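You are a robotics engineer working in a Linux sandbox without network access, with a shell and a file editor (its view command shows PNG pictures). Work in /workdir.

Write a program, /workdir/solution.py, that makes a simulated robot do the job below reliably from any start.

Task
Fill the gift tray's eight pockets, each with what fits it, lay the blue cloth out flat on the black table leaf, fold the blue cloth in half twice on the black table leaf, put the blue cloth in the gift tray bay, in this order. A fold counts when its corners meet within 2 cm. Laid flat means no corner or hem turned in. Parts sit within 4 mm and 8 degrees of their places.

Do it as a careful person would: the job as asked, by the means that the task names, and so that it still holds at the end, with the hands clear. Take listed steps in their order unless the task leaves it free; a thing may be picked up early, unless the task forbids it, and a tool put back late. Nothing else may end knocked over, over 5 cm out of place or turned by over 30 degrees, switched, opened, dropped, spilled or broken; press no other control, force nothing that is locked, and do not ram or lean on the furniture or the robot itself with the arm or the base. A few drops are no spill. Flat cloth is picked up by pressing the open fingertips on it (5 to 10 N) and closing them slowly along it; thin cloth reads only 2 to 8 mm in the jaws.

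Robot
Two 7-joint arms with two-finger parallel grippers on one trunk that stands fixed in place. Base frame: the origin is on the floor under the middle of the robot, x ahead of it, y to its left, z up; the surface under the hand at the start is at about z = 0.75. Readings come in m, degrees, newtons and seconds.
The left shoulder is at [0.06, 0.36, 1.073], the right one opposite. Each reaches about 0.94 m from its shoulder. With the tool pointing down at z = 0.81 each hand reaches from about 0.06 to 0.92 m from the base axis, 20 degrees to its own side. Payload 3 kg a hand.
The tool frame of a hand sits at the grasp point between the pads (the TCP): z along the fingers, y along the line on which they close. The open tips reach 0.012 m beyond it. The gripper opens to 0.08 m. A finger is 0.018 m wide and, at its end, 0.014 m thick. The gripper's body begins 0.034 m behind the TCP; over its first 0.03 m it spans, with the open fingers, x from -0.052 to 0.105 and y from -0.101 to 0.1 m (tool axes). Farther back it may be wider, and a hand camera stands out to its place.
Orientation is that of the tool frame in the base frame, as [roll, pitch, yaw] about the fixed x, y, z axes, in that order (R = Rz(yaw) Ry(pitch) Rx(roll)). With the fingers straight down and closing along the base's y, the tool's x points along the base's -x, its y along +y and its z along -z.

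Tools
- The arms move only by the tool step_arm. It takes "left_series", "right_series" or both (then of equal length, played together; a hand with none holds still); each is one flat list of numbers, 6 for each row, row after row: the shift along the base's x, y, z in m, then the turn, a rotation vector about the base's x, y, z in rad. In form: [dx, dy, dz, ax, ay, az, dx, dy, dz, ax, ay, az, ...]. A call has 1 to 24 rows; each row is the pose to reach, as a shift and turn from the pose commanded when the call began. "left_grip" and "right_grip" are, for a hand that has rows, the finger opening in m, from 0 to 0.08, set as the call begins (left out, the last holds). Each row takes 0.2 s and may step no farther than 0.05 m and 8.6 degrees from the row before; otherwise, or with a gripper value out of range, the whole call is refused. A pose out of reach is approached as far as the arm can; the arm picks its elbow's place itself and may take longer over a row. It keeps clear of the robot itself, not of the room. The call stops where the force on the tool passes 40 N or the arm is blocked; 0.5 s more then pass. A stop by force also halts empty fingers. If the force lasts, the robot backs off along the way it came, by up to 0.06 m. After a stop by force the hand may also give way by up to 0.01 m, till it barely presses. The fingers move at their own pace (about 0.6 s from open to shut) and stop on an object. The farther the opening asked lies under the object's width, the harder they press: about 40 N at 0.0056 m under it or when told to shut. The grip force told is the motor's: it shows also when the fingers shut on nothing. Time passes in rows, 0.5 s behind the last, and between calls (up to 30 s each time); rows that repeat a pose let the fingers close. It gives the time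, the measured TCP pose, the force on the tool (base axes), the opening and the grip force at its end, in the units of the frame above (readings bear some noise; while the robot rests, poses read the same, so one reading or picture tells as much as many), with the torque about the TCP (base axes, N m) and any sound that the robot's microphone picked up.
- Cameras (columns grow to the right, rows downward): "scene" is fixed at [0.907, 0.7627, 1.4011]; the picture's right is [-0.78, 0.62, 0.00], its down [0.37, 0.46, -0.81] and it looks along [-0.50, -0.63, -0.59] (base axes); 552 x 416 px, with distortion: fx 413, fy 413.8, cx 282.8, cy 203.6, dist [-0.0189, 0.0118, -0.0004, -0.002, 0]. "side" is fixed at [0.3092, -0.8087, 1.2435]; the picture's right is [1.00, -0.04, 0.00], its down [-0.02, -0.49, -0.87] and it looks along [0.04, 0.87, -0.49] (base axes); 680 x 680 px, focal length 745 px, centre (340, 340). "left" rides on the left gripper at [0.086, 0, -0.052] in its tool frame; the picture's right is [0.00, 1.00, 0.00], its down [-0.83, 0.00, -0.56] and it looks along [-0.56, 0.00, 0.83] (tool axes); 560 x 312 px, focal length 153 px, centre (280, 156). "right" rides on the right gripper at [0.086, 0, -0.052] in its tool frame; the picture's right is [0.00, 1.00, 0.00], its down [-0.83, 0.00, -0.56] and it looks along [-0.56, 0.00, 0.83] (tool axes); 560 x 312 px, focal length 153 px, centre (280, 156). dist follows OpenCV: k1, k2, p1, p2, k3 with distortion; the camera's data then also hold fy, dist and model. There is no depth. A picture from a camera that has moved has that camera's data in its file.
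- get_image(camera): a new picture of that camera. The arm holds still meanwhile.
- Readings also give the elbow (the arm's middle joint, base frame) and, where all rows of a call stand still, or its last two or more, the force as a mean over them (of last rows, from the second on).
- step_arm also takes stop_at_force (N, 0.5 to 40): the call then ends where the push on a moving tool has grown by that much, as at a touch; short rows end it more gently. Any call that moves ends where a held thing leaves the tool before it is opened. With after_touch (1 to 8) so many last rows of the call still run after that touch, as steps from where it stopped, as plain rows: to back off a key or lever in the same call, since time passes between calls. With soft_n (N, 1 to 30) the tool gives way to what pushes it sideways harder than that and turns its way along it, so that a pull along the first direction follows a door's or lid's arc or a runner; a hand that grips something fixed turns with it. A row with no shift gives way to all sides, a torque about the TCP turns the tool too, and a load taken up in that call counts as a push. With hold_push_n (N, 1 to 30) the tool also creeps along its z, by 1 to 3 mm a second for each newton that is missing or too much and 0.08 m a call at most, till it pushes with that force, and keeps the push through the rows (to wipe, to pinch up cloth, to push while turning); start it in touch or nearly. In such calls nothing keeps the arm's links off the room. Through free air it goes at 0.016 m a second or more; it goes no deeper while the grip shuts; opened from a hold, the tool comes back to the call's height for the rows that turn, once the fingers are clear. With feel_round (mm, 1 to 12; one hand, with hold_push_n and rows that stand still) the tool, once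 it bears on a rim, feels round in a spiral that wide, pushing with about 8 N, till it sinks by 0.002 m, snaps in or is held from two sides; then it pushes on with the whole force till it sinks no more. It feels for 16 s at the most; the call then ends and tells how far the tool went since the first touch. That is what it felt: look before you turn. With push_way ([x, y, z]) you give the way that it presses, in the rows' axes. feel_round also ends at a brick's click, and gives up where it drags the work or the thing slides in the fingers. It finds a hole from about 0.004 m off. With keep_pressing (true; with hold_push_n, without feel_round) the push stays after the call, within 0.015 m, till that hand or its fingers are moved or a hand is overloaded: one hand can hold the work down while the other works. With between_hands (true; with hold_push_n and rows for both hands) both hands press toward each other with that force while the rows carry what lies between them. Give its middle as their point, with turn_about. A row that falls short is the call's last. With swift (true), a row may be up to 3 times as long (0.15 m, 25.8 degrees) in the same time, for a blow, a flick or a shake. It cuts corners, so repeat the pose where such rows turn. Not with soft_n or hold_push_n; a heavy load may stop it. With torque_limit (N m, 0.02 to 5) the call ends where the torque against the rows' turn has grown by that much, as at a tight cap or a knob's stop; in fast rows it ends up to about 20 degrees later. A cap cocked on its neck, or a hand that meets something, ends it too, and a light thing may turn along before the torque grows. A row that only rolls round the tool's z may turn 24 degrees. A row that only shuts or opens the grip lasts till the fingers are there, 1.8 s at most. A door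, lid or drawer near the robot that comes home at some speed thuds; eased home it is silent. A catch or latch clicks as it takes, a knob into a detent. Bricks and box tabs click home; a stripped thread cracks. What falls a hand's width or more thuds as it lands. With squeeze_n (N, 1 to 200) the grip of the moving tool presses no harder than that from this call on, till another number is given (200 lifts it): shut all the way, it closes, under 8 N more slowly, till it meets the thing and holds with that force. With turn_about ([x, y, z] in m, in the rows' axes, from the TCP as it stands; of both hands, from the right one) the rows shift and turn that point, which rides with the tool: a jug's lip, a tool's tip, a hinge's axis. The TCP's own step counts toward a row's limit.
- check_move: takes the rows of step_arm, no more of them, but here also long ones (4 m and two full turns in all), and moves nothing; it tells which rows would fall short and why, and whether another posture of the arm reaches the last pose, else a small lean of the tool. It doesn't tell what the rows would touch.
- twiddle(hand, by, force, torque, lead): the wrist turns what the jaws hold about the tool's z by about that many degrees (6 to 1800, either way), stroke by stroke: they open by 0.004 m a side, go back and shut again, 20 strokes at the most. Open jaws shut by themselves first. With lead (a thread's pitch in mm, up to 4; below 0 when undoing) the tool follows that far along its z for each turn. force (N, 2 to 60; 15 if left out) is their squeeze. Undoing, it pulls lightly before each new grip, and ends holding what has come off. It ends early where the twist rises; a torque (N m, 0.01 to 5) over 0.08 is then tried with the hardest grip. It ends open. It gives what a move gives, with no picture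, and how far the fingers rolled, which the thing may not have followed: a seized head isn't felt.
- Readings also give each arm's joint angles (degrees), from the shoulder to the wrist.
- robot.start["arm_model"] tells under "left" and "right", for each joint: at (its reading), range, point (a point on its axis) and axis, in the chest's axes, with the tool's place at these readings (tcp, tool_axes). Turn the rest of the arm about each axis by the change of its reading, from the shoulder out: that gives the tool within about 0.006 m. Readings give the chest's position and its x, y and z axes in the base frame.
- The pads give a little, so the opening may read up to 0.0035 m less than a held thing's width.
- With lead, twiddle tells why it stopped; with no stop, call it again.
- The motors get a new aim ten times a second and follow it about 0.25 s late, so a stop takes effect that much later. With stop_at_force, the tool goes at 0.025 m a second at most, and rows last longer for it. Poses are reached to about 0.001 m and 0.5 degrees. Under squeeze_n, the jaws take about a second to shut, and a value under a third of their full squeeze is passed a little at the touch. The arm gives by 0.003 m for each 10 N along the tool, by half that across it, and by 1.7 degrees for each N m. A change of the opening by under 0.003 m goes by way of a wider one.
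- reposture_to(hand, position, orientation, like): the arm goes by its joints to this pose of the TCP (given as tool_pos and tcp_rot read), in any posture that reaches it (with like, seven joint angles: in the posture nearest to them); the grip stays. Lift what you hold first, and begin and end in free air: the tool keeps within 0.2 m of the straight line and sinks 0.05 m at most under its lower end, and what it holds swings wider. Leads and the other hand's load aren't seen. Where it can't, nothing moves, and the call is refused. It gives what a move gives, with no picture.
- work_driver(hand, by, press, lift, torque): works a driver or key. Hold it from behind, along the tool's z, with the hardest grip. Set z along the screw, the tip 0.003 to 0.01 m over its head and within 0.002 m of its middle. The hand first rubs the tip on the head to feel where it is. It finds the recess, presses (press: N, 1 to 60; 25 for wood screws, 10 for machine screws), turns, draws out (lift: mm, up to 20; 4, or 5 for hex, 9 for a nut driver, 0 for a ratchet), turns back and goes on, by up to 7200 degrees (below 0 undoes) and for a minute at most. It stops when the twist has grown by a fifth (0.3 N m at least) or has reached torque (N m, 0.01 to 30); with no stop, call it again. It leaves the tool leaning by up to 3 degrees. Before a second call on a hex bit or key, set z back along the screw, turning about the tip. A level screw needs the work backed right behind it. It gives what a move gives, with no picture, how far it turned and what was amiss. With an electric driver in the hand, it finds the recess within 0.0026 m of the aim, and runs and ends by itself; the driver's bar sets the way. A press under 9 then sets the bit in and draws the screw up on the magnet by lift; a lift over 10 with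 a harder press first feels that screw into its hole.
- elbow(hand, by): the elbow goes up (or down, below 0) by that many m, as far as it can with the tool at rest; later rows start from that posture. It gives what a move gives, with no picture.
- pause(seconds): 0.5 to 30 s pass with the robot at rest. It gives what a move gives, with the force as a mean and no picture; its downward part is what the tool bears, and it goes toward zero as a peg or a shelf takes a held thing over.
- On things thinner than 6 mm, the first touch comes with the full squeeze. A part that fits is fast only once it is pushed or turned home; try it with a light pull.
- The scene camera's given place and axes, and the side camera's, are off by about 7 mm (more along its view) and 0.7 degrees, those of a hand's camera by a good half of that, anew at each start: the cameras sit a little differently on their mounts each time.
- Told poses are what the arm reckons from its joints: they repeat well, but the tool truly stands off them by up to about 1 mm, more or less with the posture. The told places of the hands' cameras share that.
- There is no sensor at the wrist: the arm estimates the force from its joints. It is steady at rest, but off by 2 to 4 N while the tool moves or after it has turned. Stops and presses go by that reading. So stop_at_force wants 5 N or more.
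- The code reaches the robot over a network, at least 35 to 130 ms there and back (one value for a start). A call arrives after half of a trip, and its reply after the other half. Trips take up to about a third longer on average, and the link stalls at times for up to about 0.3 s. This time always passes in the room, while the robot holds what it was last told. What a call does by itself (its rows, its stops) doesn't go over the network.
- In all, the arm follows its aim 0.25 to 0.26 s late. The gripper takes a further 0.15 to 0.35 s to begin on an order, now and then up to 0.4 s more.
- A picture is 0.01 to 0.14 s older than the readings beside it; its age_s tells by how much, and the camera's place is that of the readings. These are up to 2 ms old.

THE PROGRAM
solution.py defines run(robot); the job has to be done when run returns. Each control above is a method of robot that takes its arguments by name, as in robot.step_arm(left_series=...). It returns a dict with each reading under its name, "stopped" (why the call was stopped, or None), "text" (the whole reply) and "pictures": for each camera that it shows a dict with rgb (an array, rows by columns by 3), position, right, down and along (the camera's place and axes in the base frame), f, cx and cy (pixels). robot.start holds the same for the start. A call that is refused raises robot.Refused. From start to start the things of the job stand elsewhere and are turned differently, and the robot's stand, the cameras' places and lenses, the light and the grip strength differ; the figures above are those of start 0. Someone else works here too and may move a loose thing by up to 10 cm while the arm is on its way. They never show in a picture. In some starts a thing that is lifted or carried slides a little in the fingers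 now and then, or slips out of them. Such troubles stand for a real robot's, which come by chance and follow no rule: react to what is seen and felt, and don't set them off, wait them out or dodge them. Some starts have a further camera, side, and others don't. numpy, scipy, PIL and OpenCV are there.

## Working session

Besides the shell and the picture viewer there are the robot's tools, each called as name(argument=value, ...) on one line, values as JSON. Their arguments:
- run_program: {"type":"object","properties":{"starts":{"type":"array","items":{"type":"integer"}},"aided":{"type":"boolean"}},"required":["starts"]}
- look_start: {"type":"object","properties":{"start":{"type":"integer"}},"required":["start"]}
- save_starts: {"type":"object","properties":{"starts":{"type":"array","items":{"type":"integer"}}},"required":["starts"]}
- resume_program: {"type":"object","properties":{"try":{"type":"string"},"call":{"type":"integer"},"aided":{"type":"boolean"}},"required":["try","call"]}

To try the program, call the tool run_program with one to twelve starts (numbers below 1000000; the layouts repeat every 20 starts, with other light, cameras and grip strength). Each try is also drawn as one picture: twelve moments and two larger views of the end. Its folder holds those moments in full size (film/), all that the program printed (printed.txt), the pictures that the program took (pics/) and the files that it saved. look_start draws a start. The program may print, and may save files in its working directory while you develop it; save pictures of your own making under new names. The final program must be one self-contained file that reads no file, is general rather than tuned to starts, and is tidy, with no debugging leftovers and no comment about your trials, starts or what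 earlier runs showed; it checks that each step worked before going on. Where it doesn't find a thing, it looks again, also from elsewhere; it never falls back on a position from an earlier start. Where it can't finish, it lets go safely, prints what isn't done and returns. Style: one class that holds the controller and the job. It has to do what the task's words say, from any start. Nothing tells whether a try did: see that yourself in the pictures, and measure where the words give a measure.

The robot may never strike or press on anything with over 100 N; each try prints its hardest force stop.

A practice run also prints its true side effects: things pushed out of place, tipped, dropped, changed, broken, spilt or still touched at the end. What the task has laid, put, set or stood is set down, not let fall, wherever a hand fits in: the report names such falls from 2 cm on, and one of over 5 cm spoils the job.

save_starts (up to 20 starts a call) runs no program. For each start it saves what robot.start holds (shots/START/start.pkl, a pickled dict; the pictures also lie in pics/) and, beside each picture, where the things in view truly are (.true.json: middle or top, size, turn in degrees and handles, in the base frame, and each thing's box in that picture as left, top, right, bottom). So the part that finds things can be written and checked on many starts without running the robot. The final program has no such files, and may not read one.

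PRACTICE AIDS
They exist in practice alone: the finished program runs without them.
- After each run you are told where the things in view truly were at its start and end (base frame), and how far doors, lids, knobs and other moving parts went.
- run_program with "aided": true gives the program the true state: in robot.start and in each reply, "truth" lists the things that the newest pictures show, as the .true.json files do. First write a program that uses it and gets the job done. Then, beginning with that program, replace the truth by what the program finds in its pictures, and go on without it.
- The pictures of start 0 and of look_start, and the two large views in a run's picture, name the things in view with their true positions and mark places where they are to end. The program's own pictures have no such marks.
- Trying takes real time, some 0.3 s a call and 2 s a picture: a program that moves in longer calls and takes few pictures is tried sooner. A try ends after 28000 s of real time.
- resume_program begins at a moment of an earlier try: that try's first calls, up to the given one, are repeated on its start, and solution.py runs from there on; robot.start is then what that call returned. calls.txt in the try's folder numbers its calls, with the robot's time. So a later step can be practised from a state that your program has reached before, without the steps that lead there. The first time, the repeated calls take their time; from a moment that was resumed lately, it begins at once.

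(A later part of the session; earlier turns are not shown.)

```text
truly, at the start (base frame, m): gift tray middle [0.48, -0.348, 0.758], turned 6.0 degrees; cleaner bottle middle [0.388, 0.038, 0.763], turned 84.0 degrees; mini driver middle [0.472, 0.251, 0.758], turned -21.0 degrees; lens brush middle [0.527, 0.126, 0.759], turned -108.0 degrees; gel pot middle [0.653, 0.066, 0.761], turned 140.0 degrees; pad pot middle [0.672, 0.167, 0.76], turned -132.0 degrees; screw vial middle [0.548, 0.396, 0.763], turned 73.0 degrees; hook box middle [0.485, 0.342, 0.759], turned -152.0 degrees; wax cube middle [0.6, 0.17, 0.761], turned -30.0 degrees; blue cloth middle [0.566, -0.02, 0.765], its own corners [[0.513, 0.067, 0.758], [0.512, -0.047, 0.752], [0.579, -0.131, 0.751], [0.638, 0.053, 0.767]], 36% lying open; black table leaf top [0.518, 0.0, 0.75], turned -90.0 degrees; gift tray bay top [0.473, -0.289, 0.753], turned 6.0 degrees; box near end wall middle [0.746, 0.166, 0.806], turned to 3.0 degrees (shut 0.0, open 90.0); corner tab middle [0.754, 0.212, 0.805], turned to 0.0 degrees (shut 0.0, open 90.0); corner tab middle [0.753, 0.21, 0.803], turned to 0.0 degrees (shut 0.0, open 90.0); box near end wall middle [0.745, 0.164, 0.803], turned to 0.0 degrees (shut 0.0, open 90.0)
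truly, at the end (base frame, m): gift tray middle [0.48, -0.346, 0.758], turned 6.0 degrees; cleaner bottle middle [0.453, -0.424, 0.767], turned 7.0 degrees; mini driver middle [0.443, -0.387, 0.762], turned 6.0 degrees; lens brush middle [0.534, -0.376, 0.763], turned 6.0 degrees; gel pot middle [0.551, -0.418, 0.765], turned -144.0 degrees; pad pot middle [0.516, -0.456, 0.764], turned -133.0 degrees; screw vial middle [0.56, -0.457, 0.767], turned 72.0 degrees; hook box middle [0.43, -0.467, 0.763], turned -174.0 degrees; wax cube middle [0.475, -0.463, 0.765], turned -83.0 degrees; blue cloth middle [0.472, -0.291, 0.758], its own corners [[0.41, -0.236, 0.755], [0.411, -0.236, 0.756], [0.41, -0.238, 0.759], [0.406, -0.241, 0.755]], 26% lying open; black table leaf top [0.518, 0.0, 0.75], turned -90.0 degrees; gift tray bay top [0.473, -0.287, 0.753], turned 6.0 degrees
truly, parts that move: box near end wall turns from 0 (shut) to 90 (open) degrees: 3 at the start, 3 to 3 on the way, 3 at the end; corner tab turns from 0 (shut) to 90 (open) degrees: 0 at the start, 0 to 5 on the way, 5 at the end; corner tab turns from 0 (shut) to 90 (open) degrees: 0 at the start, 0 to 0 on the way, 0 at the end; box near end wall turns from 0 (shut) to 90 (open) degrees: 0 at the start, 0 to 0 on the way, 0 at the end; lid ear turns from 0 (shut) to 90 (open) degrees: 90 at the start, 90 to 90 on the way, 90 at the end; lid ear turns from 0 (shut) to 90 (open) degrees: 0 at the start, 0 to 0 on the way, 0 at the end; lid ear turns from 0 (shut) to 90 (open) degrees: 0 at the start, 0 to 0 on the way, 0 at the end; corner tab turns from 0 (shut) to 90 (open) degrees: 0 at the start, 0 to 90 on the way, 0 at the end
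Done: filling the pockets
The folded cloth measures 129 x 131 x 12 mm
Done: laying the cloth flat, folding it and putting it in the bay
Done: the last look at the pockets

start 224: the program ran to its end; ended at 1290 s after 639 calls; force stops 0; side effects: none; picture: runs/122_start224/film.png
truly, at the start (base frame, m): gift tray middle [0.431, -0.321, 0.758], turned 2.0 degrees; cleaner bottle middle [0.399, 0.472, 0.763], turned 42.0 degrees; mini driver middle [0.379, 0.371, 0.758], turned -107.0 degrees; lens brush middle [0.381, 0.275, 0.759], turned -5.0 degrees; gel pot middle [0.418, 0.161, 0.761], turned -15.0 degrees; pad pot middle [0.572, 0.244, 0.76], turned 84.0 degrees; screw vial middle [0.562, 0.06, 0.763], turned -175.0 degrees; hook box middle [0.64, 0.258, 0.759], turned 75.0 degrees; wax cube middle [0.519, 0.473, 0.761], turned -125.0 degrees; blue cloth middle [0.447, 0.013, 0.765], its own corners [[0.418, 0.115, 0.751], [0.424, -0.003, 0.752], [0.398, -0.062, 0.752], [0.484, 0.005, 0.751]], 30% lying open; black table leaf top [0.468, 0.05, 0.75], turned -90.0 degrees; gift tray bay top [0.428, -0.262, 0.753], turned 2.0 degrees; left temple arm middle [0.7, -0.109, 0.779], turned to -0.0 degrees (shut 85.0, open 0.0); right temple arm middle [0.798, -0.198, 0.78], turned to 0.0 degrees (shut 88.0, open 0.0); clear plastic bag middle [0.761, -0.337, 0.753], its own corners [[0.655, -0.302, 0.755], [0.664, -0.393, 0.751], [0.873, -0.372, 0.751], [0.864, -0.281, 0.755]], 100% lying open; clear plastic bag middle [0.763, -0.365, 0.758], its own corners [[0.653, -0.341, 0.759], [0.673, -0.431, 0.762], [0.877, -0.388, 0.753], [0.859, -0.298, 0.759]], 100% lying open
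truly, at the end (base frame, m): gift tray middle [0.429, -0.321, 0.758], turned 3.0 degrees; cleaner bottle middle [0.396, -0.397, 0.767], turned 3.0 degrees; mini driver middle [0.389, -0.36, 0.762], turned 2.0 degrees; lens brush middle [0.481, -0.356, 0.763], turned 3.0 degrees; gel pot middle [0.495, -0.397, 0.765], turned 47.0 degrees; pad pot middle [0.458, -0.434, 0.764], turned 74.0 degrees; screw vial middle [0.503, -0.439, 0.767], turned 173.0 degrees; hook box middle [0.37, -0.441, 0.763], turned 3.0 degrees; wax cube middle [0.417, -0.439, 0.765], turned -177.0 degrees; blue cloth middle [0.427, -0.267, 0.76], its own corners [[0.369, -0.206, 0.756], [0.375, -0.206, 0.76], [0.373, -0.211, 0.759], [0.364, -0.217, 0.755]], 25% lying open; black table leaf top [0.468, 0.05, 0.75], turned -90.0 degrees; gift tray bay top [0.427, -0.262, 0.753], turned 3.0 degrees; torn plastic bag middle [0.616, 0.584, 0.752], its own corners [[0.571, 0.483, 0.752], [0.663, 0.483, 0.751], [0.663, 0.693, 0.753], [0.571, 0.693, 0.753]], 100% lying open; lid ear middle [0.696, 0.466, 0.814], turned to 90.0 degrees (shut 0.0, open 90.0); box near end wall middle [0.691, 0.453, 0.766], turned to 90.0 degrees (shut 0.0, open 90.0)
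truly, parts that move: left temple arm turns from 85 (shut) to 0 (open) degrees: -0 at the start, -0 to -0 on the way, -0 at the end; right temple arm turns from 88 (shut) to 0 (open) degrees: 0 at the start, 0 to 0 on the way, 0 at the end; corner tab turns from 0 (shut) to 90 (open) degrees: 0 at the start, 0 to 5 on the way, 5 at the end; lid ear turns from 0 (shut) to 90 (open) degrees: 0 at the start, 0 to 90 on the way, 90 at the end; box near end wall turns from 0 (shut) to 90 (open) degrees: 3 at the start, 0 to 90 on the way, 90 at the end; corner tab turns from 0 (shut) to 90 (open) degrees: 0 at the start, 0 to 90 on the way, 90 at the end; corner tab turns from 0 (shut) to 90 (open) degrees: 0 at the start, 0 to 0 on the way, 0 at the end; box near end wall turns from 0 (shut) to 90 (open) degrees: 3 at the start, 3 to 3 on the way, 3 at the end
Done: filling the pockets
The folded cloth measures 128 x 129 x 14 mm
Done: laying the cloth flat, folding it and putting it in the bay
Done: the last look at the pockets

start 225: the program ran to its end; ended at 880 s after 478 calls; force stops 0; side effects: none; picture: runs/122_start225/film.png
truly, at the start (base frame, m): gift tray middle [0.426, -0.285, 0.758], turned 166.0 degrees; cleaner bottle middle [0.419, 0.17, 0.763], turned -120.0 degrees; mini driver middle [0.55, 0.384, 0.758], turned 95.0 degrees; lens brush middle [0.613, 0.249, 0.759], turned 14.0 degrees; gel pot middle [0.432, 0.323, 0.761], turned 164.0 degrees; pad pot middle [0.348, 0.289, 0.76], turned 175.0 degrees; screw vial middle [0.607, 0.09, 0.763], turned -82.0 degrees; hook box middle [0.513, 0.243, 0.759], turned 151.0 degrees; wax cube middle [0.566, 0.029, 0.761], turned 156.0 degrees; blue cloth middle [0.46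, 0.022, 0.764], its own corners [[0.436, 0.116, 0.751], [0.443, 0.012, 0.75], [0.505, -0.105, 0.751], [0.529, 0.103, 0.751]], 39% lying open; black table leaf top [0.468, 0.05, 0.75], turned -90.0 degrees; gift tray bay top [0.411, -0.342, 0.753], turned 166.0 degrees; box near end wall middle [0.696, 0.216, 0.806], turned to 3.0 degrees (shut 0.0, open 90.0); box near end wall middle [0.695, 0.214, 0.803], turned to 0.0 degrees (shut 0.0, open 90.0); corner tab middle [0.691, 0.169, 0.807], turned to 5.0 degrees (shut 0.0, open 90.0); corner tab middle [0.691, 0.166, 0.804], turned to 0.0 degrees (shut 0.0, open 90.0)
truly, at the end (base frame, m): gift tray middle [0.425, -0.285, 0.758], turned 166.0 degrees; cleaner bottle middle [0.478, -0.222, 0.767], turned 166.0 degrees; mini driver middle [0.474, -0.26, 0.762], turned 166.0 degrees; lens brush middle [0.384, -0.237, 0.763], turned 166.0 degrees; gel pot middle [0.383, -0.194, 0.765], turned 32.0 degrees; pad pot middle [0.428, -0.167, 0.764], turned -34.0 degrees; screw vial middle [0.388, -0.152, 0.767], turned 84.0 degrees; hook box middle [0.515, -0.188, 0.763], turned -14.0 degrees; wax cube middle [0.47, -0.177, 0.765], turned -14.0 degrees; blue cloth middle [0.408, -0.342, 0.758], its own corners [[0.484, -0.306, 0.755], [0.479, -0.305, 0.759], [0.475, -0.293, 0.758], [0.479, -0.305, 0.755]], 26% lying open; black table leaf top [0.468, 0.05, 0.75], turned -90.0 degrees; gift tray bay top [0.411, -0.342, 0.753], turned 166.0 degrees; torn plastic bag middle [0.616, 0.584, 0.752], its own corners [[0.571, 0.483, 0.752], [0.663, 0.483, 0.751], [0.663, 0.693, 0.753], [0.571, 0.693, 0.753]], 100% lying open
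truly, parts that move: box near end wall turns from 0 (shut) to 90 (open) degrees: 3 at the start, 3 to 3 on the way, 3 at the end; box near end wall turns from 0 (shut) to 90 (open) degrees: 0 at the start, 0 to 0 on the way, 0 at the end; corner tab turns from 0 (shut) to 90 (open) degrees: 5 at the start, 0 to 5 on the way, 5 at the end; corner tab turns from 0 (shut) to 90 (open) degrees: 0 at the start, 0 to 0 on the way, 0 at the end; lid ear turns from 0 (shut) to 90 (open) degrees: 0 at the start, 0 to 0 on the way, 0 at the end; lid ear turns from 0 (shut) to 90 (open) degrees: 0 at the start, 0 to 0 on the way, 0 at the end; left temple arm turns from 85 (shut) to 0 (open) degrees: -0 at the start, -0 to -0 on the way, -0 at the end; right temple arm turns from 88 (shut) to 0 (open) degrees: 0 at the start, 0 to 0 on the way, 0 at the end
Done: filling the pockets
The folded cloth measures 130 x 130 x 14 mm
Done: laying the cloth flat, folding it and putting it in the bay
Done: the last look at the pockets

start 226: the program ran to its end; ended at 2521 s after 1148 calls; force stops 0; side effects: none; picture: runs/122_start226/film.png
truly, at the start (base frame, m): gift tray middle [0.389, -0.337, 0.758], turned 3.0 degrees; cleaner bottle middle [0.33, 0.39, 0.763], turned -174.0 degrees; mini driver middle [0.341, 0.51, 0.758], turned 68.0 degrees; lens brush middle [0.563, 0.141, 0.759], turned -96.0 degrees; gel pot middle [0.496, 0.373, 0.761], turned 3.0 degrees; pad pot middle [0.279, 0.334, 0.76], turned -123.0 degrees; screw vial middle [0.574, 0.288, 0.763], turned -46.0 degrees; hook box middle [0.338, 0.236, 0.759], turned -13.0 degrees; wax cube middle [0.295, -0.015, 0.761], turned 41.0 degrees; blue cloth middle [0.452, 0.026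, 0.766], its own corners [[0.393, 0.118, 0.751], [0.427, 0.004, 0.752], [0.448, -0.038, 0.774], [0.494, 0.109, 0.751]], 31% lying open; black table leaf top [0.418, 0.05, 0.75], turned -90.0 degrees; gift tray bay top [0.386, -0.279, 0.753], turned 3.0 degrees; corner tab middle [0.654, 0.262, 0.805], turned to 0.0 degrees (shut 0.0, open 90.0); lid ear middle [0.662, 0.307, 0.804], turned to 0.0 degrees (shut 0.0, open 90.0); box near end wall middle [0.646, 0.216, 0.806], turned to 3.0 degrees (shut 0.0, open 90.0); corner tab middle [0.641, 0.169, 0.807], turned to 5.0 degrees (shut 0.0, open 90.0)
truly, at the end (base frame, m): gift tray middle [0.388, -0.338, 0.758], turned 3.0 degrees; cleaner bottle middle [0.355, -0.415, 0.767], turned 3.0 degrees; mini driver middle [0.347, -0.377, 0.762], turned 2.0 degrees; lens brush middle [0.44, -0.372, 0.763], turned 2.0 degrees; gel pot middle [0.452, -0.413, 0.765], turned 84.0 degrees; pad pot middle [0.417, -0.452, 0.764], turned -120.0 degrees; screw vial middle [0.461, -0.456, 0.767], turned -26.0 degrees; hook box middle [0.329, -0.457, 0.763], turned 3.0 degrees; wax cube middle [0.375, -0.455, 0.765], turned 3.0 degrees; blue cloth middle [0.4, -0.01, 0.754], its own corners [[0.464, 0.074, 0.751], [0.324, 0.13, 0.751], [0.259, -0.099, 0.751], [0.493, -0.137, 0.751]], 81% lying open; black table leaf top [0.418, 0.05, 0.75], turned -90.0 degrees; gift tray bay top [0.385, -0.279, 0.753], turned 3.0 degrees; torn plastic bag middle [0.565, 0.584, 0.752], its own corners [[0.521, 0.483, 0.752], [0.613, 0.483, 0.751], [0.613, 0.693, 0.753], [0.521, 0.693, 0.753]], 100% lying open; lid ear middle [0.646, 0.466, 0.814], turned to 90.0 degrees (shut 0.0, open 90.0); box near end wall middle [0.641, 0.454, 0.766], turned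 to 90.0 degrees (shut 0.0, open 90.0); tuck flap middle [0.725, 0.47, 0.843], turned to 90.0 degrees (shut 0.0, open 105.0)
truly, parts that move: corner tab turns from 0 (shut) to 90 (open) degrees: 0 at the start, 0 to 5 on the way, 0 at the end; lid ear turns from 0 (shut) to 90 (open) degrees: 0 at the start, 0 to 90 on the way, 90 at the end; box near end wall turns from 0 (shut) to 90 (open) degrees: 3 at the start, 0 to 90 on the way, 90 at the end; corner tab turns from 0 (shut) to 90 (open) degrees: 0 at the start, 0 to 90 on the way, 0 at the end; left temple arm turns from 85 (shut) to 0 (open) degrees: -0 at the start, -0 to -0 on the way, -0 at the end; corner tab turns from 0 (shut) to 90 (open) degrees: 0 at the start, 0 to 0 on the way, 0 at the end; box near end wall turns from 0 (shut) to 90 (open) degrees: 3 at the start, 3 to 3 on the way, 3 at the end; box near end wall turns from 0 (shut) to 90 (open) degrees: 0 at the start, 0 to 0 on the way, 0 at the end
Done: filling the pockets
The folded cloth measures 131 x 134 x 15 mm
Not done: laying the cloth flat, folding it and putting it in the bay; the last look at the pockets (the cloth does not lie flat)

start 227: the program ran to its end; ended at 1557 s after 859 calls; force stops 2, the hardest at 40 N; side effects: none; picture: runs/122_start227/film.png
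truly, at the start (base frame, m): gift tray middle [0.396, -0.46, 0.758], turned 0.0 degrees; cleaner bottle middle [0.279, 0.31, 0.763], turned -82.0 degrees; mini driver middle [0.49, 0.146, 0.758], turned -140.0 degrees; lens brush middle [0.364, 0.406, 0.759], turned 168.0 degrees; gel pot middle [0.357, 0.099, 0.761], turned 161.0 degrees; pad pot middle [0.53, 0.032, 0.76], turned 158.0 degrees; screw vial middle [0.484, 0.35, 0.763], turned -56.0 degrees; hook box middle [0.388, 0.319, 0.759], turned 113.0 degrees; wax cube middle [0.525, -0.125, 0.761], turned 102.0 degrees; blue cloth middle [0.386, -0.037, 0.766], its own corners [[0.347, 0.053, 0.751], [0.342, -0.053, 0.752], [0.362, -0.149, 0.751], [0.442, 0.002, 0.751]], 33% lying open; black table leaf top [0.418, -0.05, 0.75], turned -90.0 degrees; gift tray bay top [0.396, -0.401, 0.753], turned 0.0 degrees; clear plastic bag middle [0.713, -0.465, 0.758], its own corners [[0.603, -0.441, 0.759], [0.623, -0.53, 0.762], [0.827, -0.488, 0.753], [0.809, -0.398, 0.759]], 100% lying open; clear plastic bag middle [0.711, -0.437, 0.753], its own corners [[0.605, -0.402, 0.755], [0.614, -0.493, 0.751], [0.823, -0.472, 0.751], [0.814, -0.38, 0.755]], 100% lying open; clear plastic bag middle [0.715, -0.463, 0.755], its own corners [[0.604, -0.458, 0.754], [0.638, -0.542, 0.764], [0.832, -0.468, 0.753], [0.8, -0.382, 0.759]], 100% lying open; clear plastic bag middle [0.75, -0.468, 0.761], its own corners [[0.639, -0.475, 0.761], [0.682, -0.555, 0.765], [0.867, -0.459, 0.761], [0.825, -0.378, 0.762]], 100% lying open
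truly, at the end (base frame, m): gift tray middle [0.395, -0.465, 0.758], turned 1.0 degrees; cleaner bottle middle [0.36, -0.541, 0.767], turned 0.0 degrees; mini driver middle [0.356, -0.503, 0.763], turned 0.0 degrees; lens brush middle [0.446, -0.503, 0.764], turned 0.0 degrees; gel pot middle [0.459, -0.545, 0.765], turned -138.0 degrees; pad pot middle [0.42, -0.581, 0.764], turned 143.0 degrees; screw vial middle [0.464, -0.586, 0.767], turned -70.0 degrees; hook box middle [0.332, -0.582, 0.763], turned 0.0 degrees; wax cube middle [0.379, -0.58, 0.765], turned 90.0 degrees; blue cloth middle [0.395, -0.405, 0.758], its own corners [[0.346, -0.341, 0.756], [0.343, -0.338, 0.755], [0.341, -0.34, 0.756], [0.344, -0.346, 0.755]], 25% lying open; black table leaf top [0.418, -0.05, 0.75], turned -90.0 degrees; gift tray bay top [0.394, -0.406, 0.753], turned 1.0 degrees; torn plastic bag middle [0.565, 0.484, 0.752], its own corners [[0.521, 0.383, 0.752], [0.613, 0.383, 0.751], [0.613, 0.593, 0.753], [0.521, 0.593, 0.753]], 100% lying open; lid ear middle [0.646, 0.366, 0.814], turned to 90.0 degrees (shut 0.0, open 90.0); corner tab middle [0.643, 0.367, 0.769], turned to 90.0 degrees (shut 0.0, open 90.0); black mailer bag middle [0.706, -0.653, 0.767], its own corners [[0.56, -0.562, 0.767], [0.543, -0.706, 0.767], [0.86, -0.744, 0.767], [0.878, -0.6, 0.768]], 100% lying open
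truly, parts that move: lid ear turns from 0 (shut) to 90 (open) degrees: 90 at the start, 90 to 90 on the way, 90 at the end; tuck flap turns from 0 (shut) to 105 (open) degrees: 90 at the start, 90 to 90 on the way, 90 at the end; lid ear turns from 0 (shut) to 90 (open) degrees: 0 at the start, 0 to 0 on the way, 0 at the end; posting box lid turns from 90 (shut) to 0 (open) degrees: 0 at the start, 0 to 0 on the way, 0 at the end; lid ear turns from 0 (shut) to 90 (open) degrees: 90 at the start, 0 to 90 on the way, 90 at the end; corner tab turns from 0 (shut) to 90 (open) degrees: 5 at the start, 0 to 5 on the way, 5 at the end; box near end wall turns from 0 (shut) to 90 (open) degrees: 3 at the start, 3 to 3 on the way, 3 at the end; corner tab turns from 0 (shut) to 90 (open) degrees: 0 at the start, 0 to 0 on the way, 0 at the end
Done: filling the pockets
The folded cloth measures 130 x 130 x 13 mm
Done: laying the cloth flat, folding it and putting it in the bay
Done: the last look at the pockets

start 228: the program ran to its end; ended at 1032 s after 526 calls; force stops 0; side effects: none; picture: runs/122_start228/film.png
truly, at the start (base frame, m): gift tray middle [0.495, -0.509, 0.758], turned -173.0 degrees; cleaner bottle middle [0.447, 0.441, 0.763], turned 103.0 degrees; mini driver middle [0.594, 0.075, 0.758], turned -168.0 degrees; lens brush middle [0.667, 0.197, 0.759], turned -154.0 degrees; gel pot middle [0.559, 0.206, 0.761], turned -43.0 degrees; pad pot middle [0.474, 0.174, 0.76], turned 143.0 degrees; screw vial middle [0.588, 0.267, 0.763], turned -54.0 degrees; hook box middle [0.482, 0.097, 0.759], turned -51.0 degrees; wax cube middle [0.616, 0.015, 0.761], turned 106.0 degrees; blue cloth middle [0.494, -0.054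, 0.766], its own corners [[0.422, 0.04, 0.77], [0.461, -0.063, 0.752], [0.477, -0.172, 0.751], [0.587, 0.004, 0.751]], 37% lying open; black table leaf top [0.518, -0.05, 0.75], turned -90.0 degrees; gift tray bay top [0.503, -0.568, 0.753], turned -173.0 degrees; left temple arm middle [0.75, -0.209, 0.779], turned to -0.0 degrees (shut 85.0, open 0.0); corner tab middle [0.741, 0.069, 0.807], turned to 5.0 degrees (shut 0.0, open 90.0); corner tab middle [0.741, 0.067, 0.804], turned to 0.0 degrees (shut 0.0, open 90.0); box near end wall middle [0.746, 0.116, 0.806], turned to 3.0 degrees (shut 0.0, open 90.0)
truly, at the end (base frame, m): gift tray middle [0.496, -0.51, 0.758], turned -173.0 degrees; cleaner bottle middle [0.521, -0.431, 0.767], turned -172.0 degrees; mini driver middle [0.533, -0.468, 0.762], turned -173.0 degrees; lens brush middle [0.44, -0.479, 0.763], turned -173.0 degrees; gel pot middle [0.423, -0.44, 0.765], turned -140.0 degrees; pad pot middle [0.457, -0.399, 0.764], turned 135.0 degrees; screw vial middle [0.413, -0.398, 0.767], turned 126.0 degrees; hook box middle [0.545, -0.386, 0.763], turned -173.0 degrees; wax cube middle [0.498, -0.393, 0.765], turned 98.0 degrees; blue cloth middle [0.504, -0.57, 0.76], its own corners [[0.572, -0.528, 0.758], [0.554, -0.508, 0.754], [0.569, -0.519, 0.755], [0.571, -0.526, 0.757]], 25% lying open; black table leaf top [0.518, -0.05, 0.75], turned -90.0 degrees; gift tray bay top [0.503, -0.568, 0.753], turned -173.0 degrees; torn plastic bag middle [0.665, 0.484, 0.752], its own corners [[0.621, 0.383, 0.752], [0.713, 0.383, 0.751], [0.713, 0.593, 0.753], [0.621, 0.593, 0.753]], 100% lying open
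truly, parts that move: left temple arm turns from 85 (shut) to 0 (open) degrees: -0 at the start, -0 to -0 on the way, -0 at the end; corner tab turns from 0 (shut) to 90 (open) degrees: 5 at the start, 0 to 5 on the way, 5 at the end; corner tab turns from 0 (shut) to 90 (open) degrees: 0 at the start, 0 to 0 on the way, 0 at the end; box near end wall turns from 0 (shut) to 90 (open) degrees: 3 at the start, 0 to 90 on the way, 3 at the end; lid ear turns from 0 (shut) to 90 (open) degrees: 90 at the start, 90 to 90 on the way, 90 at the end; lid ear turns from 0 (shut) to 90 (open) degrees: 0 at the start, 0 to 0 on the way, 0 at the end; tuck flap turns from 0 (shut) to 105 (open) degrees: 90 at the start, 90 to 90 on the way, 90 at the end; corner tab turns from 0 (shut) to 90 (open) degrees: 0 at the start, 0 to 90 on the way, 0 at the end
Done: filling the pockets
The folded cloth measures 126 x 130 x 18 mm
Done: laying the cloth flat, folding it and putting it in the bay
Done: the last look at the pockets

start 229: the program ran to its end; ended at 890 s after 478 calls; force stops 0; side effects: none; picture: runs/122_start229/film.png
truly, at the start (base frame, m): gift tray middle [0.436, -0.423, 0.758], turned -3.0 degrees; cleaner bottle middle [0.479, 0.351, 0.763], turned -85.0 degrees; mini driver middle [0.505, 0.148, 0.758], turned -69.0 degrees; lens brush middle [0.592, 0.221, 0.759], turned 118.0 degrees; gel pot middle [0.367, 0.185, 0.761], turned -79.0 degrees; pad pot middle [0.565, 0.146, 0.76], turned 17.0 degrees; screw vial middle [0.437, 0.116, 0.763], turned 13.0 degrees; hook box middle [0.492, 0.016, 0.759], turned -179.0 degrees; wax cube middle [0.565, 0.051, 0.761], turned 136.0 degrees; blue cloth middle [0.468, -0.099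, 0.767], its own corners [[0.469, -0.002, 0.751], [0.446, -0.102, 0.751], [0.422, -0.148, 0.751], [0.508, -0.093, 0.75]], 25% lying open; black table leaf top [0.468, -0.05, 0.75], turned -90.0 degrees; gift tray bay top [0.439, -0.364, 0.753], turned -3.0 degrees; corner tab middle [0.691, 0.069, 0.807], turned to 5.0 degrees (shut 0.0, open 90.0); corner tab middle [0.691, 0.067, 0.804], turned to 0.0 degrees (shut 0.0, open 90.0); box near end wall middle [0.696, 0.116, 0.806], turned to 3.0 degrees (shut 0.0, open 90.0); corner tab middle [0.704, 0.162, 0.805], turned to 0.0 degrees (shut 0.0, open 90.0)
truly, at the end (base frame, m): gift tray middle [0.436, -0.419, 0.758], turned -4.0 degrees; cleaner bottle middle [0.394, -0.491, 0.767], turned -4.0 degrees; mini driver middle [0.393, -0.453, 0.762], turned -4.0 degrees; lens brush middle [0.484, -0.459, 0.763], turned -4.0 degrees; gel pot middle [0.492, -0.501, 0.765], turned -8.0 degrees; pad pot middle [0.452, -0.534, 0.764], turned 12.0 degrees; screw vial middle [0.495, -0.543, 0.767], turned -6.0 degrees; hook box middle [0.364, -0.53, 0.763], turned 177.0 degrees; wax cube middle [0.409, -0.533, 0.765], turned 86.0 degrees; blue cloth middle [0.446, -0.364, 0.759], its own corners [[0.399, -0.298, 0.764], [0.399, -0.301, 0.765], [0.395, -0.3, 0.755], [0.409, -0.31, 0.757]], 25% lying open; black table leaf top [0.468, -0.05, 0.75], turned -90.0 degrees; gift tray bay top [0.44, -0.36, 0.753], turned -4.0 degrees; torn plastic bag middle [0.615, 0.484, 0.752], its own corners [[0.571, 0.383, 0.752], [0.663, 0.383, 0.751], [0.663, 0.593, 0.753], [0.571, 0.593, 0.753]], 100% lying open
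truly, parts that move: corner tab turns from 0 (shut) to 90 (open) degrees: 5 at the start, 0 to 5 on the way, 5 at the end; corner tab turns from 0 (shut) to 90 (open) degrees: 0 at the start, 0 to 0 on the way, 0 at the end; box near end wall turns from 0 (shut) to 90 (open) degrees: 3 at the start, 0 to 90 on the way, 3 at the end; lid ear turns from 0 (shut) to 90 (open) degrees: 90 at the start, 90 to 90 on the way, 90 at the end; tuck flap turns from 0 (shut) to 105 (open) degrees: 90 at the start, 90 to 90 on the way, 90 at the end; lid ear turns from 0 (shut) to 90 (open) degrees: 0 at the start, 0 to 0 on the way, 0 at the end; corner tab turns from 0 (shut) to 90 (open) degrees: 0 at the start, 0 to 90 on the way, 90 at the end; lid ear turns from 0 (shut) to 90 (open) degrees: 90 at the start, 0 to 90 on the way, 90 at the end
Done: filling the pockets
The folded cloth measures 128 x 130 x 13 mm
Done: laying the cloth flat, folding it and putting it in the bay
Done: the last look at the pockets

start 230: the program ran to its end; ended at 2547 s after 1250 calls; force stops 2, the hardest at 40 N; side effects: none; picture: runs/122_start230/film.png
truly, at the start (base frame, m): gift tray middle [0.44, -0.284, 0.758], turned 9.0 degrees; cleaner bottle middle [0.417, 0.253, 0.763], turned -158.0 degrees; mini driver middle [0.348, 0.411, 0.758], turned -64.0 degrees; lens brush middle [0.447, 0.433, 0.759], turned 54.0 degrees; gel pot middle [0.493, 0.331, 0.761], turned 132.0 degrees; pad pot middle [0.577, 0.063, 0.76], turned -173.0 degrees; screw vial middle [0.602, 0.132, 0.763], turned -86.0 degrees; hook box middle [0.477, 0.166, 0.759], turned 38.0 degrees; wax cube middle [0.529, 0.4, 0.761], turned -179.0 degrees; blue cloth middle [0.435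, 0.018, 0.768], its own corners [[0.42, 0.122, 0.751], [0.406, 0.011, 0.752], [0.385, -0.054, 0.761], [0.49, 0.028, 0.751]], 28% lying open; black table leaf top [0.468, 0.05, 0.75], turned -90.0 degrees; gift tray bay top [0.431, -0.225, 0.753], turned 9.0 degrees; left temple arm middle [0.7, -0.109, 0.779], turned to -0.0 degrees (shut 85.0, open 0.0); box near end wall middle [0.696, 0.216, 0.806], turned to 3.0 degrees (shut 0.0, open 90.0); box near end wall middle [0.695, 0.214, 0.803], turned to 0.0 degrees (shut 0.0, open 90.0); corner tab middle [0.704, 0.262, 0.805], turned to 0.0 degrees (shut 0.0, open 90.0)
truly, at the end (base frame, m): gift tray middle [0.441, -0.285, 0.758], turned 9.0 degrees; cleaner bottle middle [0.418, -0.365, 0.767], turned 8.0 degrees; mini driver middle [0.405, -0.328, 0.762], turned 10.0 degrees; lens brush middle [0.498, -0.314, 0.763], turned 9.0 degrees; gel pot middle [0.516, -0.354, 0.765], turned -135.0 degrees; pad pot middle [0.483, -0.396, 0.764], turned -179.0 degrees; screw vial middle [0.527, -0.394, 0.767], turned -77.0 degrees; hook box middle [0.396, -0.411, 0.763], turned 9.0 degrees; wax cube middle [0.442, -0.403, 0.765], turned -171.0 degrees; blue cloth middle [0.464, 0.059, 0.757], its own corners [[0.445, 0.178, 0.751], [0.452, 0.053, 0.754], [0.407, -0.095, 0.759], [0.406, 0.105, 0.756]], 36% lying open; black table leaf top [0.468, 0.05, 0.75], turned -90.0 degrees; gift tray bay top [0.431, -0.227, 0.753], turned 9.0 degrees; torn plastic bag middle [0.616, 0.584, 0.752], its own corners [[0.571, 0.483, 0.752], [0.663, 0.483, 0.751], [0.663, 0.693, 0.753], [0.571, 0.693, 0.753]], 100% lying open; box near end wall middle [0.691, 0.453, 0.766], turned to 90.0 degrees (shut 0.0, open 90.0)
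truly, parts that move: left temple arm turns from 85 (shut) to 0 (open) degrees: -0 at the start, -0 to -0 on the way, -0 at the end; box near end wall turns from 0 (shut) to 90 (open) degrees: 3 at the start, 3 to 3 on the way, 3 at the end; box near end wall turns from 0 (shut) to 90 (open) degrees: 0 at the start, 0 to 0 on the way, 0 at the end; corner tab turns from 0 (shut) to 90 (open) degrees: 0 at the start, 0 to 90 on the way, 90 at the end; lid ear turns from 0 (shut) to 90 (open) degrees: 0 at the start, 0 to 0 on the way, 0 at the end; lid ear turns from 0 (shut) to 90 (open) degrees: 0 at the start, 0 to 0 on the way, 0 at the end; box near end wall turns from 0 (shut) to 90 (open) degrees: 3 at the start, 0 to 90 on the way, 90 at the end; corner tab turns from 0 (shut) to 90 (open) degrees: 5 at the start, 0 to 5 on the way, 5 at the end
Done: filling the pockets
Not done: laying the cloth flat, folding it and putting it in the bay; the last look at the pockets (the cloth does not lie flat)

start 231: the program ran to its end; ended at 1032 s after 529 calls; force stops 0; side effects: none; picture: runs/122_start231/film.png
truly, at the start (base frame, m): gift tray middle [0.606, -0.419, 0.758], turned -2.0 degrees; cleaner bottle middle [0.555, 0.26, 0.763], turned -167.0 degrees; mini driver middle [0.72, 0.048, 0.758], turned -176.0 degrees; lens brush middle [0.665, 0.146, 0.759], turned 83.0 degrees; gel pot middle [0.687, 0.375, 0.761], turned -127.0 degrees; pad pot middle [0.784, 0.169, 0.76], turned -86.0 degrees; screw vial middle [0.501, 0.151, 0.763], turned -45.0 degrees; hook box middle [0.533, 0.076, 0.759], turned -179.0 degrees; wax cube middle [0.677, -0.021, 0.761], turned 78.0 degrees; blue cloth middle [0.574, -0.156, 0.763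], its own corners [[0.546, -0.065, 0.751], [0.563, -0.169, 0.75], [0.555, -0.266, 0.751], [0.652, -0.079, 0.751]], 35% lying open; black table leaf top [0.618, -0.1, 0.75], turned -90.0 degrees; gift tray bay top [0.608, -0.36, 0.753], turned -2.0 degrees; box near end wall middle [0.846, 0.066, 0.806], turned to 3.0 degrees (shut 0.0, open 90.0); corner tab middle [0.841, 0.019, 0.807], turned to 5.0 degrees (shut 0.0, open 90.0); corner tab middle [0.854, 0.112, 0.805], turned to 0.0 degrees (shut 0.0, open 90.0); corner tab middle [0.841, 0.017, 0.804], turned to 0.0 degrees (shut 0.0, open 90.0)
truly, at the end (base frame, m): gift tray middle [0.605, -0.418, 0.758], turned -2.0 degrees; cleaner bottle middle [0.566, -0.491, 0.767], turned -2.0 degrees; mini driver middle [0.561, -0.453, 0.762], turned -1.0 degrees; lens brush middle [0.654, -0.456, 0.763], turned -2.0 degrees; gel pot middle [0.664, -0.499, 0.765], turned -101.0 degrees; pad pot middle [0.625, -0.533, 0.764], turned -105.0 degrees; screw vial middle [0.669, -0.54, 0.767], turned -62.0 degrees; hook box middle [0.537, -0.531, 0.763], turned 178.0 degrees; wax cube middle [0.584, -0.532, 0.765], turned 88.0 degrees; blue cloth middle [0.604, -0.362, 0.759], its own corners [[0.543, -0.307, 0.755], [0.548, -0.306, 0.757], [0.546, -0.3, 0.76], [0.553, -0.315, 0.759]], 25% lying open; black table leaf top [0.618, -0.1, 0.75], turned -90.0 degrees; gift tray bay top [0.607, -0.359, 0.753], turned -2.0 degrees
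truly, parts that move: box near end wall turns from 0 (shut) to 90 (open) degrees: 3 at the start, 0 to 90 on the way, 3 at the end; corner tab turns from 0 (shut) to 90 (open) degrees: 5 at the start, 0 to 5 on the way, 5 at the end; corner tab turns from 0 (shut) to 90 (open) degrees: 0 at the start, 0 to 0 on the way, 0 at the end; lid ear turns from 0 (shut) to 90 (open) degrees: 90 at the start, 0 to 90 on the way, 0 at the end; left temple arm turns from 85 (shut) to 0 (open) degrees: -0 at the start, -0 to -0 on the way, -0 at the end; box near end wall turns from 0 (shut) to 90 (open) degrees: 3 at the start, 3 to 3 on the way, 3 at the end; box near end wall turns from 0 (shut) to 90 (open) degrees: 0 at the start, 0 to 0 on the way, 0 at the end; corner tab turns from 0 (shut) to 90 (open) degrees: 90 at the start, 0 to 90 on the way, 0 at the end
Done: filling the pockets
The folded cloth measures 128 x 130 x 16 mm
Done: laying the cloth flat, folding it and putting it in the bay
Done: the last look at the pockets
```

```bash
cd /workdir && for d in runs/122_*; do echo $d $(ls $d/pics | grep -c png) $(stat -c %y $d/film.png | cut -c12-19) $(ls -tr $d/pics | head -1 | xargs -I{} stat -c %y $d/pics/{} | cut -c12-19) $(ls -t $d/pics | head -1 | xargs -I{} stat -c %y $d/pics/{} | cut -c12-19); done; nproc; grep -n "PATIENCE\|CHOOSY" solution.py; grep -n "    def " solution.py | awk '{printf "%s ", $0} END {print ""}' | sed 's/    def //g; s/(self[^:]*:/ /g' | cut -c1-3000
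```

```text
runs/122_start220 135 00:00:00 00:00:00 00:00:00
runs/122_start221 173 00:00:00 00:00:00 00:00:00
runs/122_start222 161 00:00:00 00:00:00 00:00:00
runs/122_start223 91 00:00:00 00:00:00 00:00:00
runs/122_start224 116 00:00:00 00:00:00 00:00:00
runs/122_start225 104 00:00:00 00:00:00 00:00:00
runs/122_start226 166 00:00:00 00:00:00 00:00:00
runs/122_start227 128 00:00:00 00:00:00 00:00:00
runs/122_start228 103 00:00:00 00:00:00 00:00:00
runs/122_start229 95 00:00:00 00:00:00 00:00:00
runs/122_start230 170 00:00:00 00:00:00 00:00:00
runs/122_start231 112 00:00:00 00:00:00 00:00:00
2
36:CHOOSY = 1800                 # seconds into the job till which a fold that is merely doubtful is made afresh
37:PATIENCE = 2500               # seconds into the job till which the cloth is laid out afresh
1401:            if self.reading["clock"] > PATIENCE:
1504:                if self.is_neat(cloth) or self.reading["clock"] > CHOOSY:
76:__init__  95:wrap(angle, about=0.0, period=360.0): 99:heading(yaw): 103:bearing(vector): 107:axes(pose): 112:tool_turn  115:to_base  118:to_own  122:at_height(pose, z): 126:box(xs, ys, zs): 130:shoulder(hand): 133:hand_pose  138:strain  149:measured  153:gap  156:empty  159:move  177:send  199:go  202:travel  213:lower  222:settle  234:in_reach  238:lookout  243:straighten  253:park  259:make_room  264:look  278:camera  283:project  288:shade  300:likeness(view, colour): 308:bare(view): 313:grid(centre, size, cell): 318:chart  325:outside  331:contrast(chart, within, around): 339:body(name): 351:nose  356:solids  361:along(corners, spacing): 370:part_outline  385:tray_outline  406:find_edges  436:fit  447:    apply(values): 453:    misses(values, matches): 469:fit_part  473:fit_tray  479:spot_leaf  487:spot_tray  509:spot_part  531:near_bottle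  536:point_nose  545:    stands_out(turn): 557:find_leaf_and_tray  567:find_tray  578:calibrate_right  599:calibrate_left  611:survey  624:seat  630:holding_pose  635:grip_strain  639:clutter  646:grips  662:seats  671:plan_grip  683:inspect  700:pick  732:draw_clear  743:push_into_reach  752:measure  762:measure_toppled  773:lettering  784:stand_up  803:close_on  817:carried  822:sight  831:holds  836:free_spot  847:set_down  863:insert  889:sink  912:cooler_than_foam  919:seated  939:set_upright  951:check_pockets  973:pack  984:fill_pockets  1002:cloth_mask  1014:blob(mask, zone): 1019:trace  1030:tips  1055:corners  1067:find_tip  1073:fills(cloth, least, most, share): 1078:is_spread(cloth): 1081:corner_tips  1088:is_flat  1092:is_strip  1095:is_square  1098:is_neat  1113:see_cloth  1135:level  1138:stay  1141:bear_down  1149:press  1156:pinch  1168:has_cloth  1171:let_go  1178:press_crease  1187:smooth_out  1196:abreast  1202:carry  1214:lift  1218:slope  1224:swing_down  1232:draw_on  1244:put_back  1264:choose_hem  1279:slide  1294:arrange  1308:stroke  1323:quarter_turn  1329:iron  1335:brush  1355:take_hem  1370:drape  1387:worst_side  1396:lay_flat  1421:line_up  1429:nip  1434:take_middle  1451:stretch  1465:fold_once  1474:fold_again  1487:land  1491:fold  1508:take_folded  1525:bay  1528:way_in  1542:towing_pose  1547:tow  1553:tray_corners  1556:choose_spot  1560:see_bay  1575:settle_in_bay  1599:pack_cloth  1618:stand_clear  1627:run  
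```

```bash
cd /workdir && python3 - <<'E'
import ast
src=open('solution.py').read()
t=ast.parse(src)
L=src.split('\n')
for c in t.body:
    if isinstance(c,ast.ClassDef):
        for f in c.body:
            if isinstance(f,ast.FunctionDef) and f.name in('lay_flat','fold','is_neat','run','drape','pack_cloth'):
                print('\n'.join(L[f.lineno-1:f.end_lineno]));print()
E
```

```text
    def is_neat(self, cloth):
        """Looks across the folded cloth from its closed side. A ply that falls short of the others
        bulges out of the crease, which makes the cloth long, or high at the hems."""
        corners = self.corners(cloth, 15)
        out = self.bearing(corners[0] - corners[3]) - 90
        self.make_room("left")
        self.travel({"left": self.hand_pose("left", np.r_[(0.2, 0.6, 0.2, 0) @ corners, TRAVEL], out, -16)}, grip=0.08, rest=1)
        view, spots = self.look("left"), self.grid(cloth.middle, (0.4, 0.4), 0.001)
        eye = self.camera(view)[1]
        depths = (spots[self.cloth_mask(view, spots)] - eye[:2]) @ self.heading(out)
        hem = (corners[0] - eye[:2]) @ self.heading(out) - 0.003
        height = (eye[2] - TABLE) * (1 - hem / depths.max(initial=hem))
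        print("The folded cloth measures {:.0f} x {:.0f} x {:.0f} mm".format(*1000 * np.r_[cloth.size, height]))
        return cloth.size[1] < CLOTH / 2 + 0.0085 and height < 0.021

    def drape(self, cloth, tips, opening):
        """Lifts the cloth by two tips, draws it taut between them and lays it out on the work spot.
        Opposite corners, which stay slack, are no use."""
        hold = self.take_hem(cloth, tips, opening)
        if not (hold and self.lift(hold) and self.carry(hold, np.r_[self.spot, hold.station[2] + 0.04, 90])):
            return False
        hold.span = CLOTH
        slack = self.carry(hold, hold.station, step=0.004, stop_at_force=6)
        if slack and max(tip.doubt for tip in tips) < 3:
            return False
        hold.span = self.pose["left"][1] - self.pose["right"][1] - 0.008
        end, self.cloth_at = self.spot + [0.085, 0], self.spot
        if not self.draw_on(hold, end):
            return False
        self.level(HANDS, TOUCH + 0.002, step=0.006)
        return self.smooth_out(HANDS, draw=0.02)

    def lay_flat(self):
        """Drapes the cloth by one hem after another, then irons what is still turned in. Returns its shape.
        Cloth that stays doubled is pinched narrowly, which takes the top ply alone."""
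        cloth, ironed, stalled = self.see_cloth(), [], 0
        while not self.is_flat(cloth):
            if self.reading["clock"] > PATIENCE:
                raise RuntimeError("the cloth does not lie flat")
            if len(ironed) < 4 and self.is_spread(cloth):
                turn = self.wrap(180 - self.worst_side(cloth, ironed))
                for _ in range(round(abs(turn) / 90)):
                    cloth = self.quarter_turn(cloth, 90 * np.sign(turn))
                ironed = [side + turn for side in ironed] + [180]
                for smooth, least in ((self.iron, 0), (self.brush, 0.92), (self.stretch, 0.91)):
                    if self.is_spread(cloth) and cloth.area > least * CLOTH ** 2 and not self.is_flat(cloth):
                        cloth = smooth(cloth)
            else:
                area = cloth.area
                if not self.drape(cloth, self.choose_hem(cloth, ironed), 0.028 if stalled % 3 else 0.04):
                    self.put_back()
                cloth, ironed = self.see_cloth(), [180]
                stalled = stalled + 1 if cloth.area < min(1.1 * area, 0.6 * CLOTH ** 2) else 0
        return cloth

    def fold(self):
        """Lays the cloth flat and folds it twice, afresh if a fold comes out crooked. Returns its shape."""
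        for _ in range(10):
            cloth = self.stretch(self.lay_flat())
            for step, was, wanted in ((self.fold_once, self.is_flat, self.is_strip), (self.fold_again, self.is_strip, self.is_square)):
                for _ in range(3):
                    if was(cloth):
                        if not step(cloth):
                            self.put_back()
                        cloth = self.see_cloth()
                if not wanted(cloth):
                    break
            else:
                if self.is_neat(cloth) or self.reading["clock"] > CHOOSY:
                    return cloth
        raise RuntimeError("the folds came out crooked")

    def pack_cloth(self):
        """Folds the cloth and lays it in the bay, afresh if it comes undone on the way."""
        self.choose_spot()
        spots, shades = self.see_bay()
        bare, cloth = np.median(shades[self.outside(spots, self.bay(), BAY, self.tray[3]) < -0.01]), None
        for _ in range(6):
            if cloth is None or not self.is_square(cloth):
                cloth, apex = self.fold(), 60
            if self.take_folded(cloth, apex):
                self.tow()
                self.let_go(["right"])
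            self.cloth_at, apex = self.pose["right"][:2] + [0, 0.07], self.wrap(self.pose["right"][3], -90, 180)
            if self.settle_in_bay(bare):
                return
            cloth = self.see_cloth()
        raise RuntimeError("the cloth could not be laid in the bay")

    def run(self):
        steps = [("filling the pockets", (self.find_leaf_and_tray, self.calibrate_right, self.fill_pockets)),
                 ("laying the cloth flat, folding it and putting it in the bay", (self.pack_cloth,)),
                 ("the last look at the pockets", (self.fill_pockets,))]
        try:
            while steps:
                for action in steps[0][1]:
                    action()
                print("Done:", steps.pop(0)[0])
        except (RuntimeError, self.robot.Refused) as trouble:
            print(f"Not done: {'; '.join(name for name, _ in steps)} ({trouble})")
        with suppress(self.robot.Refused):
            self.stand_clear()
```

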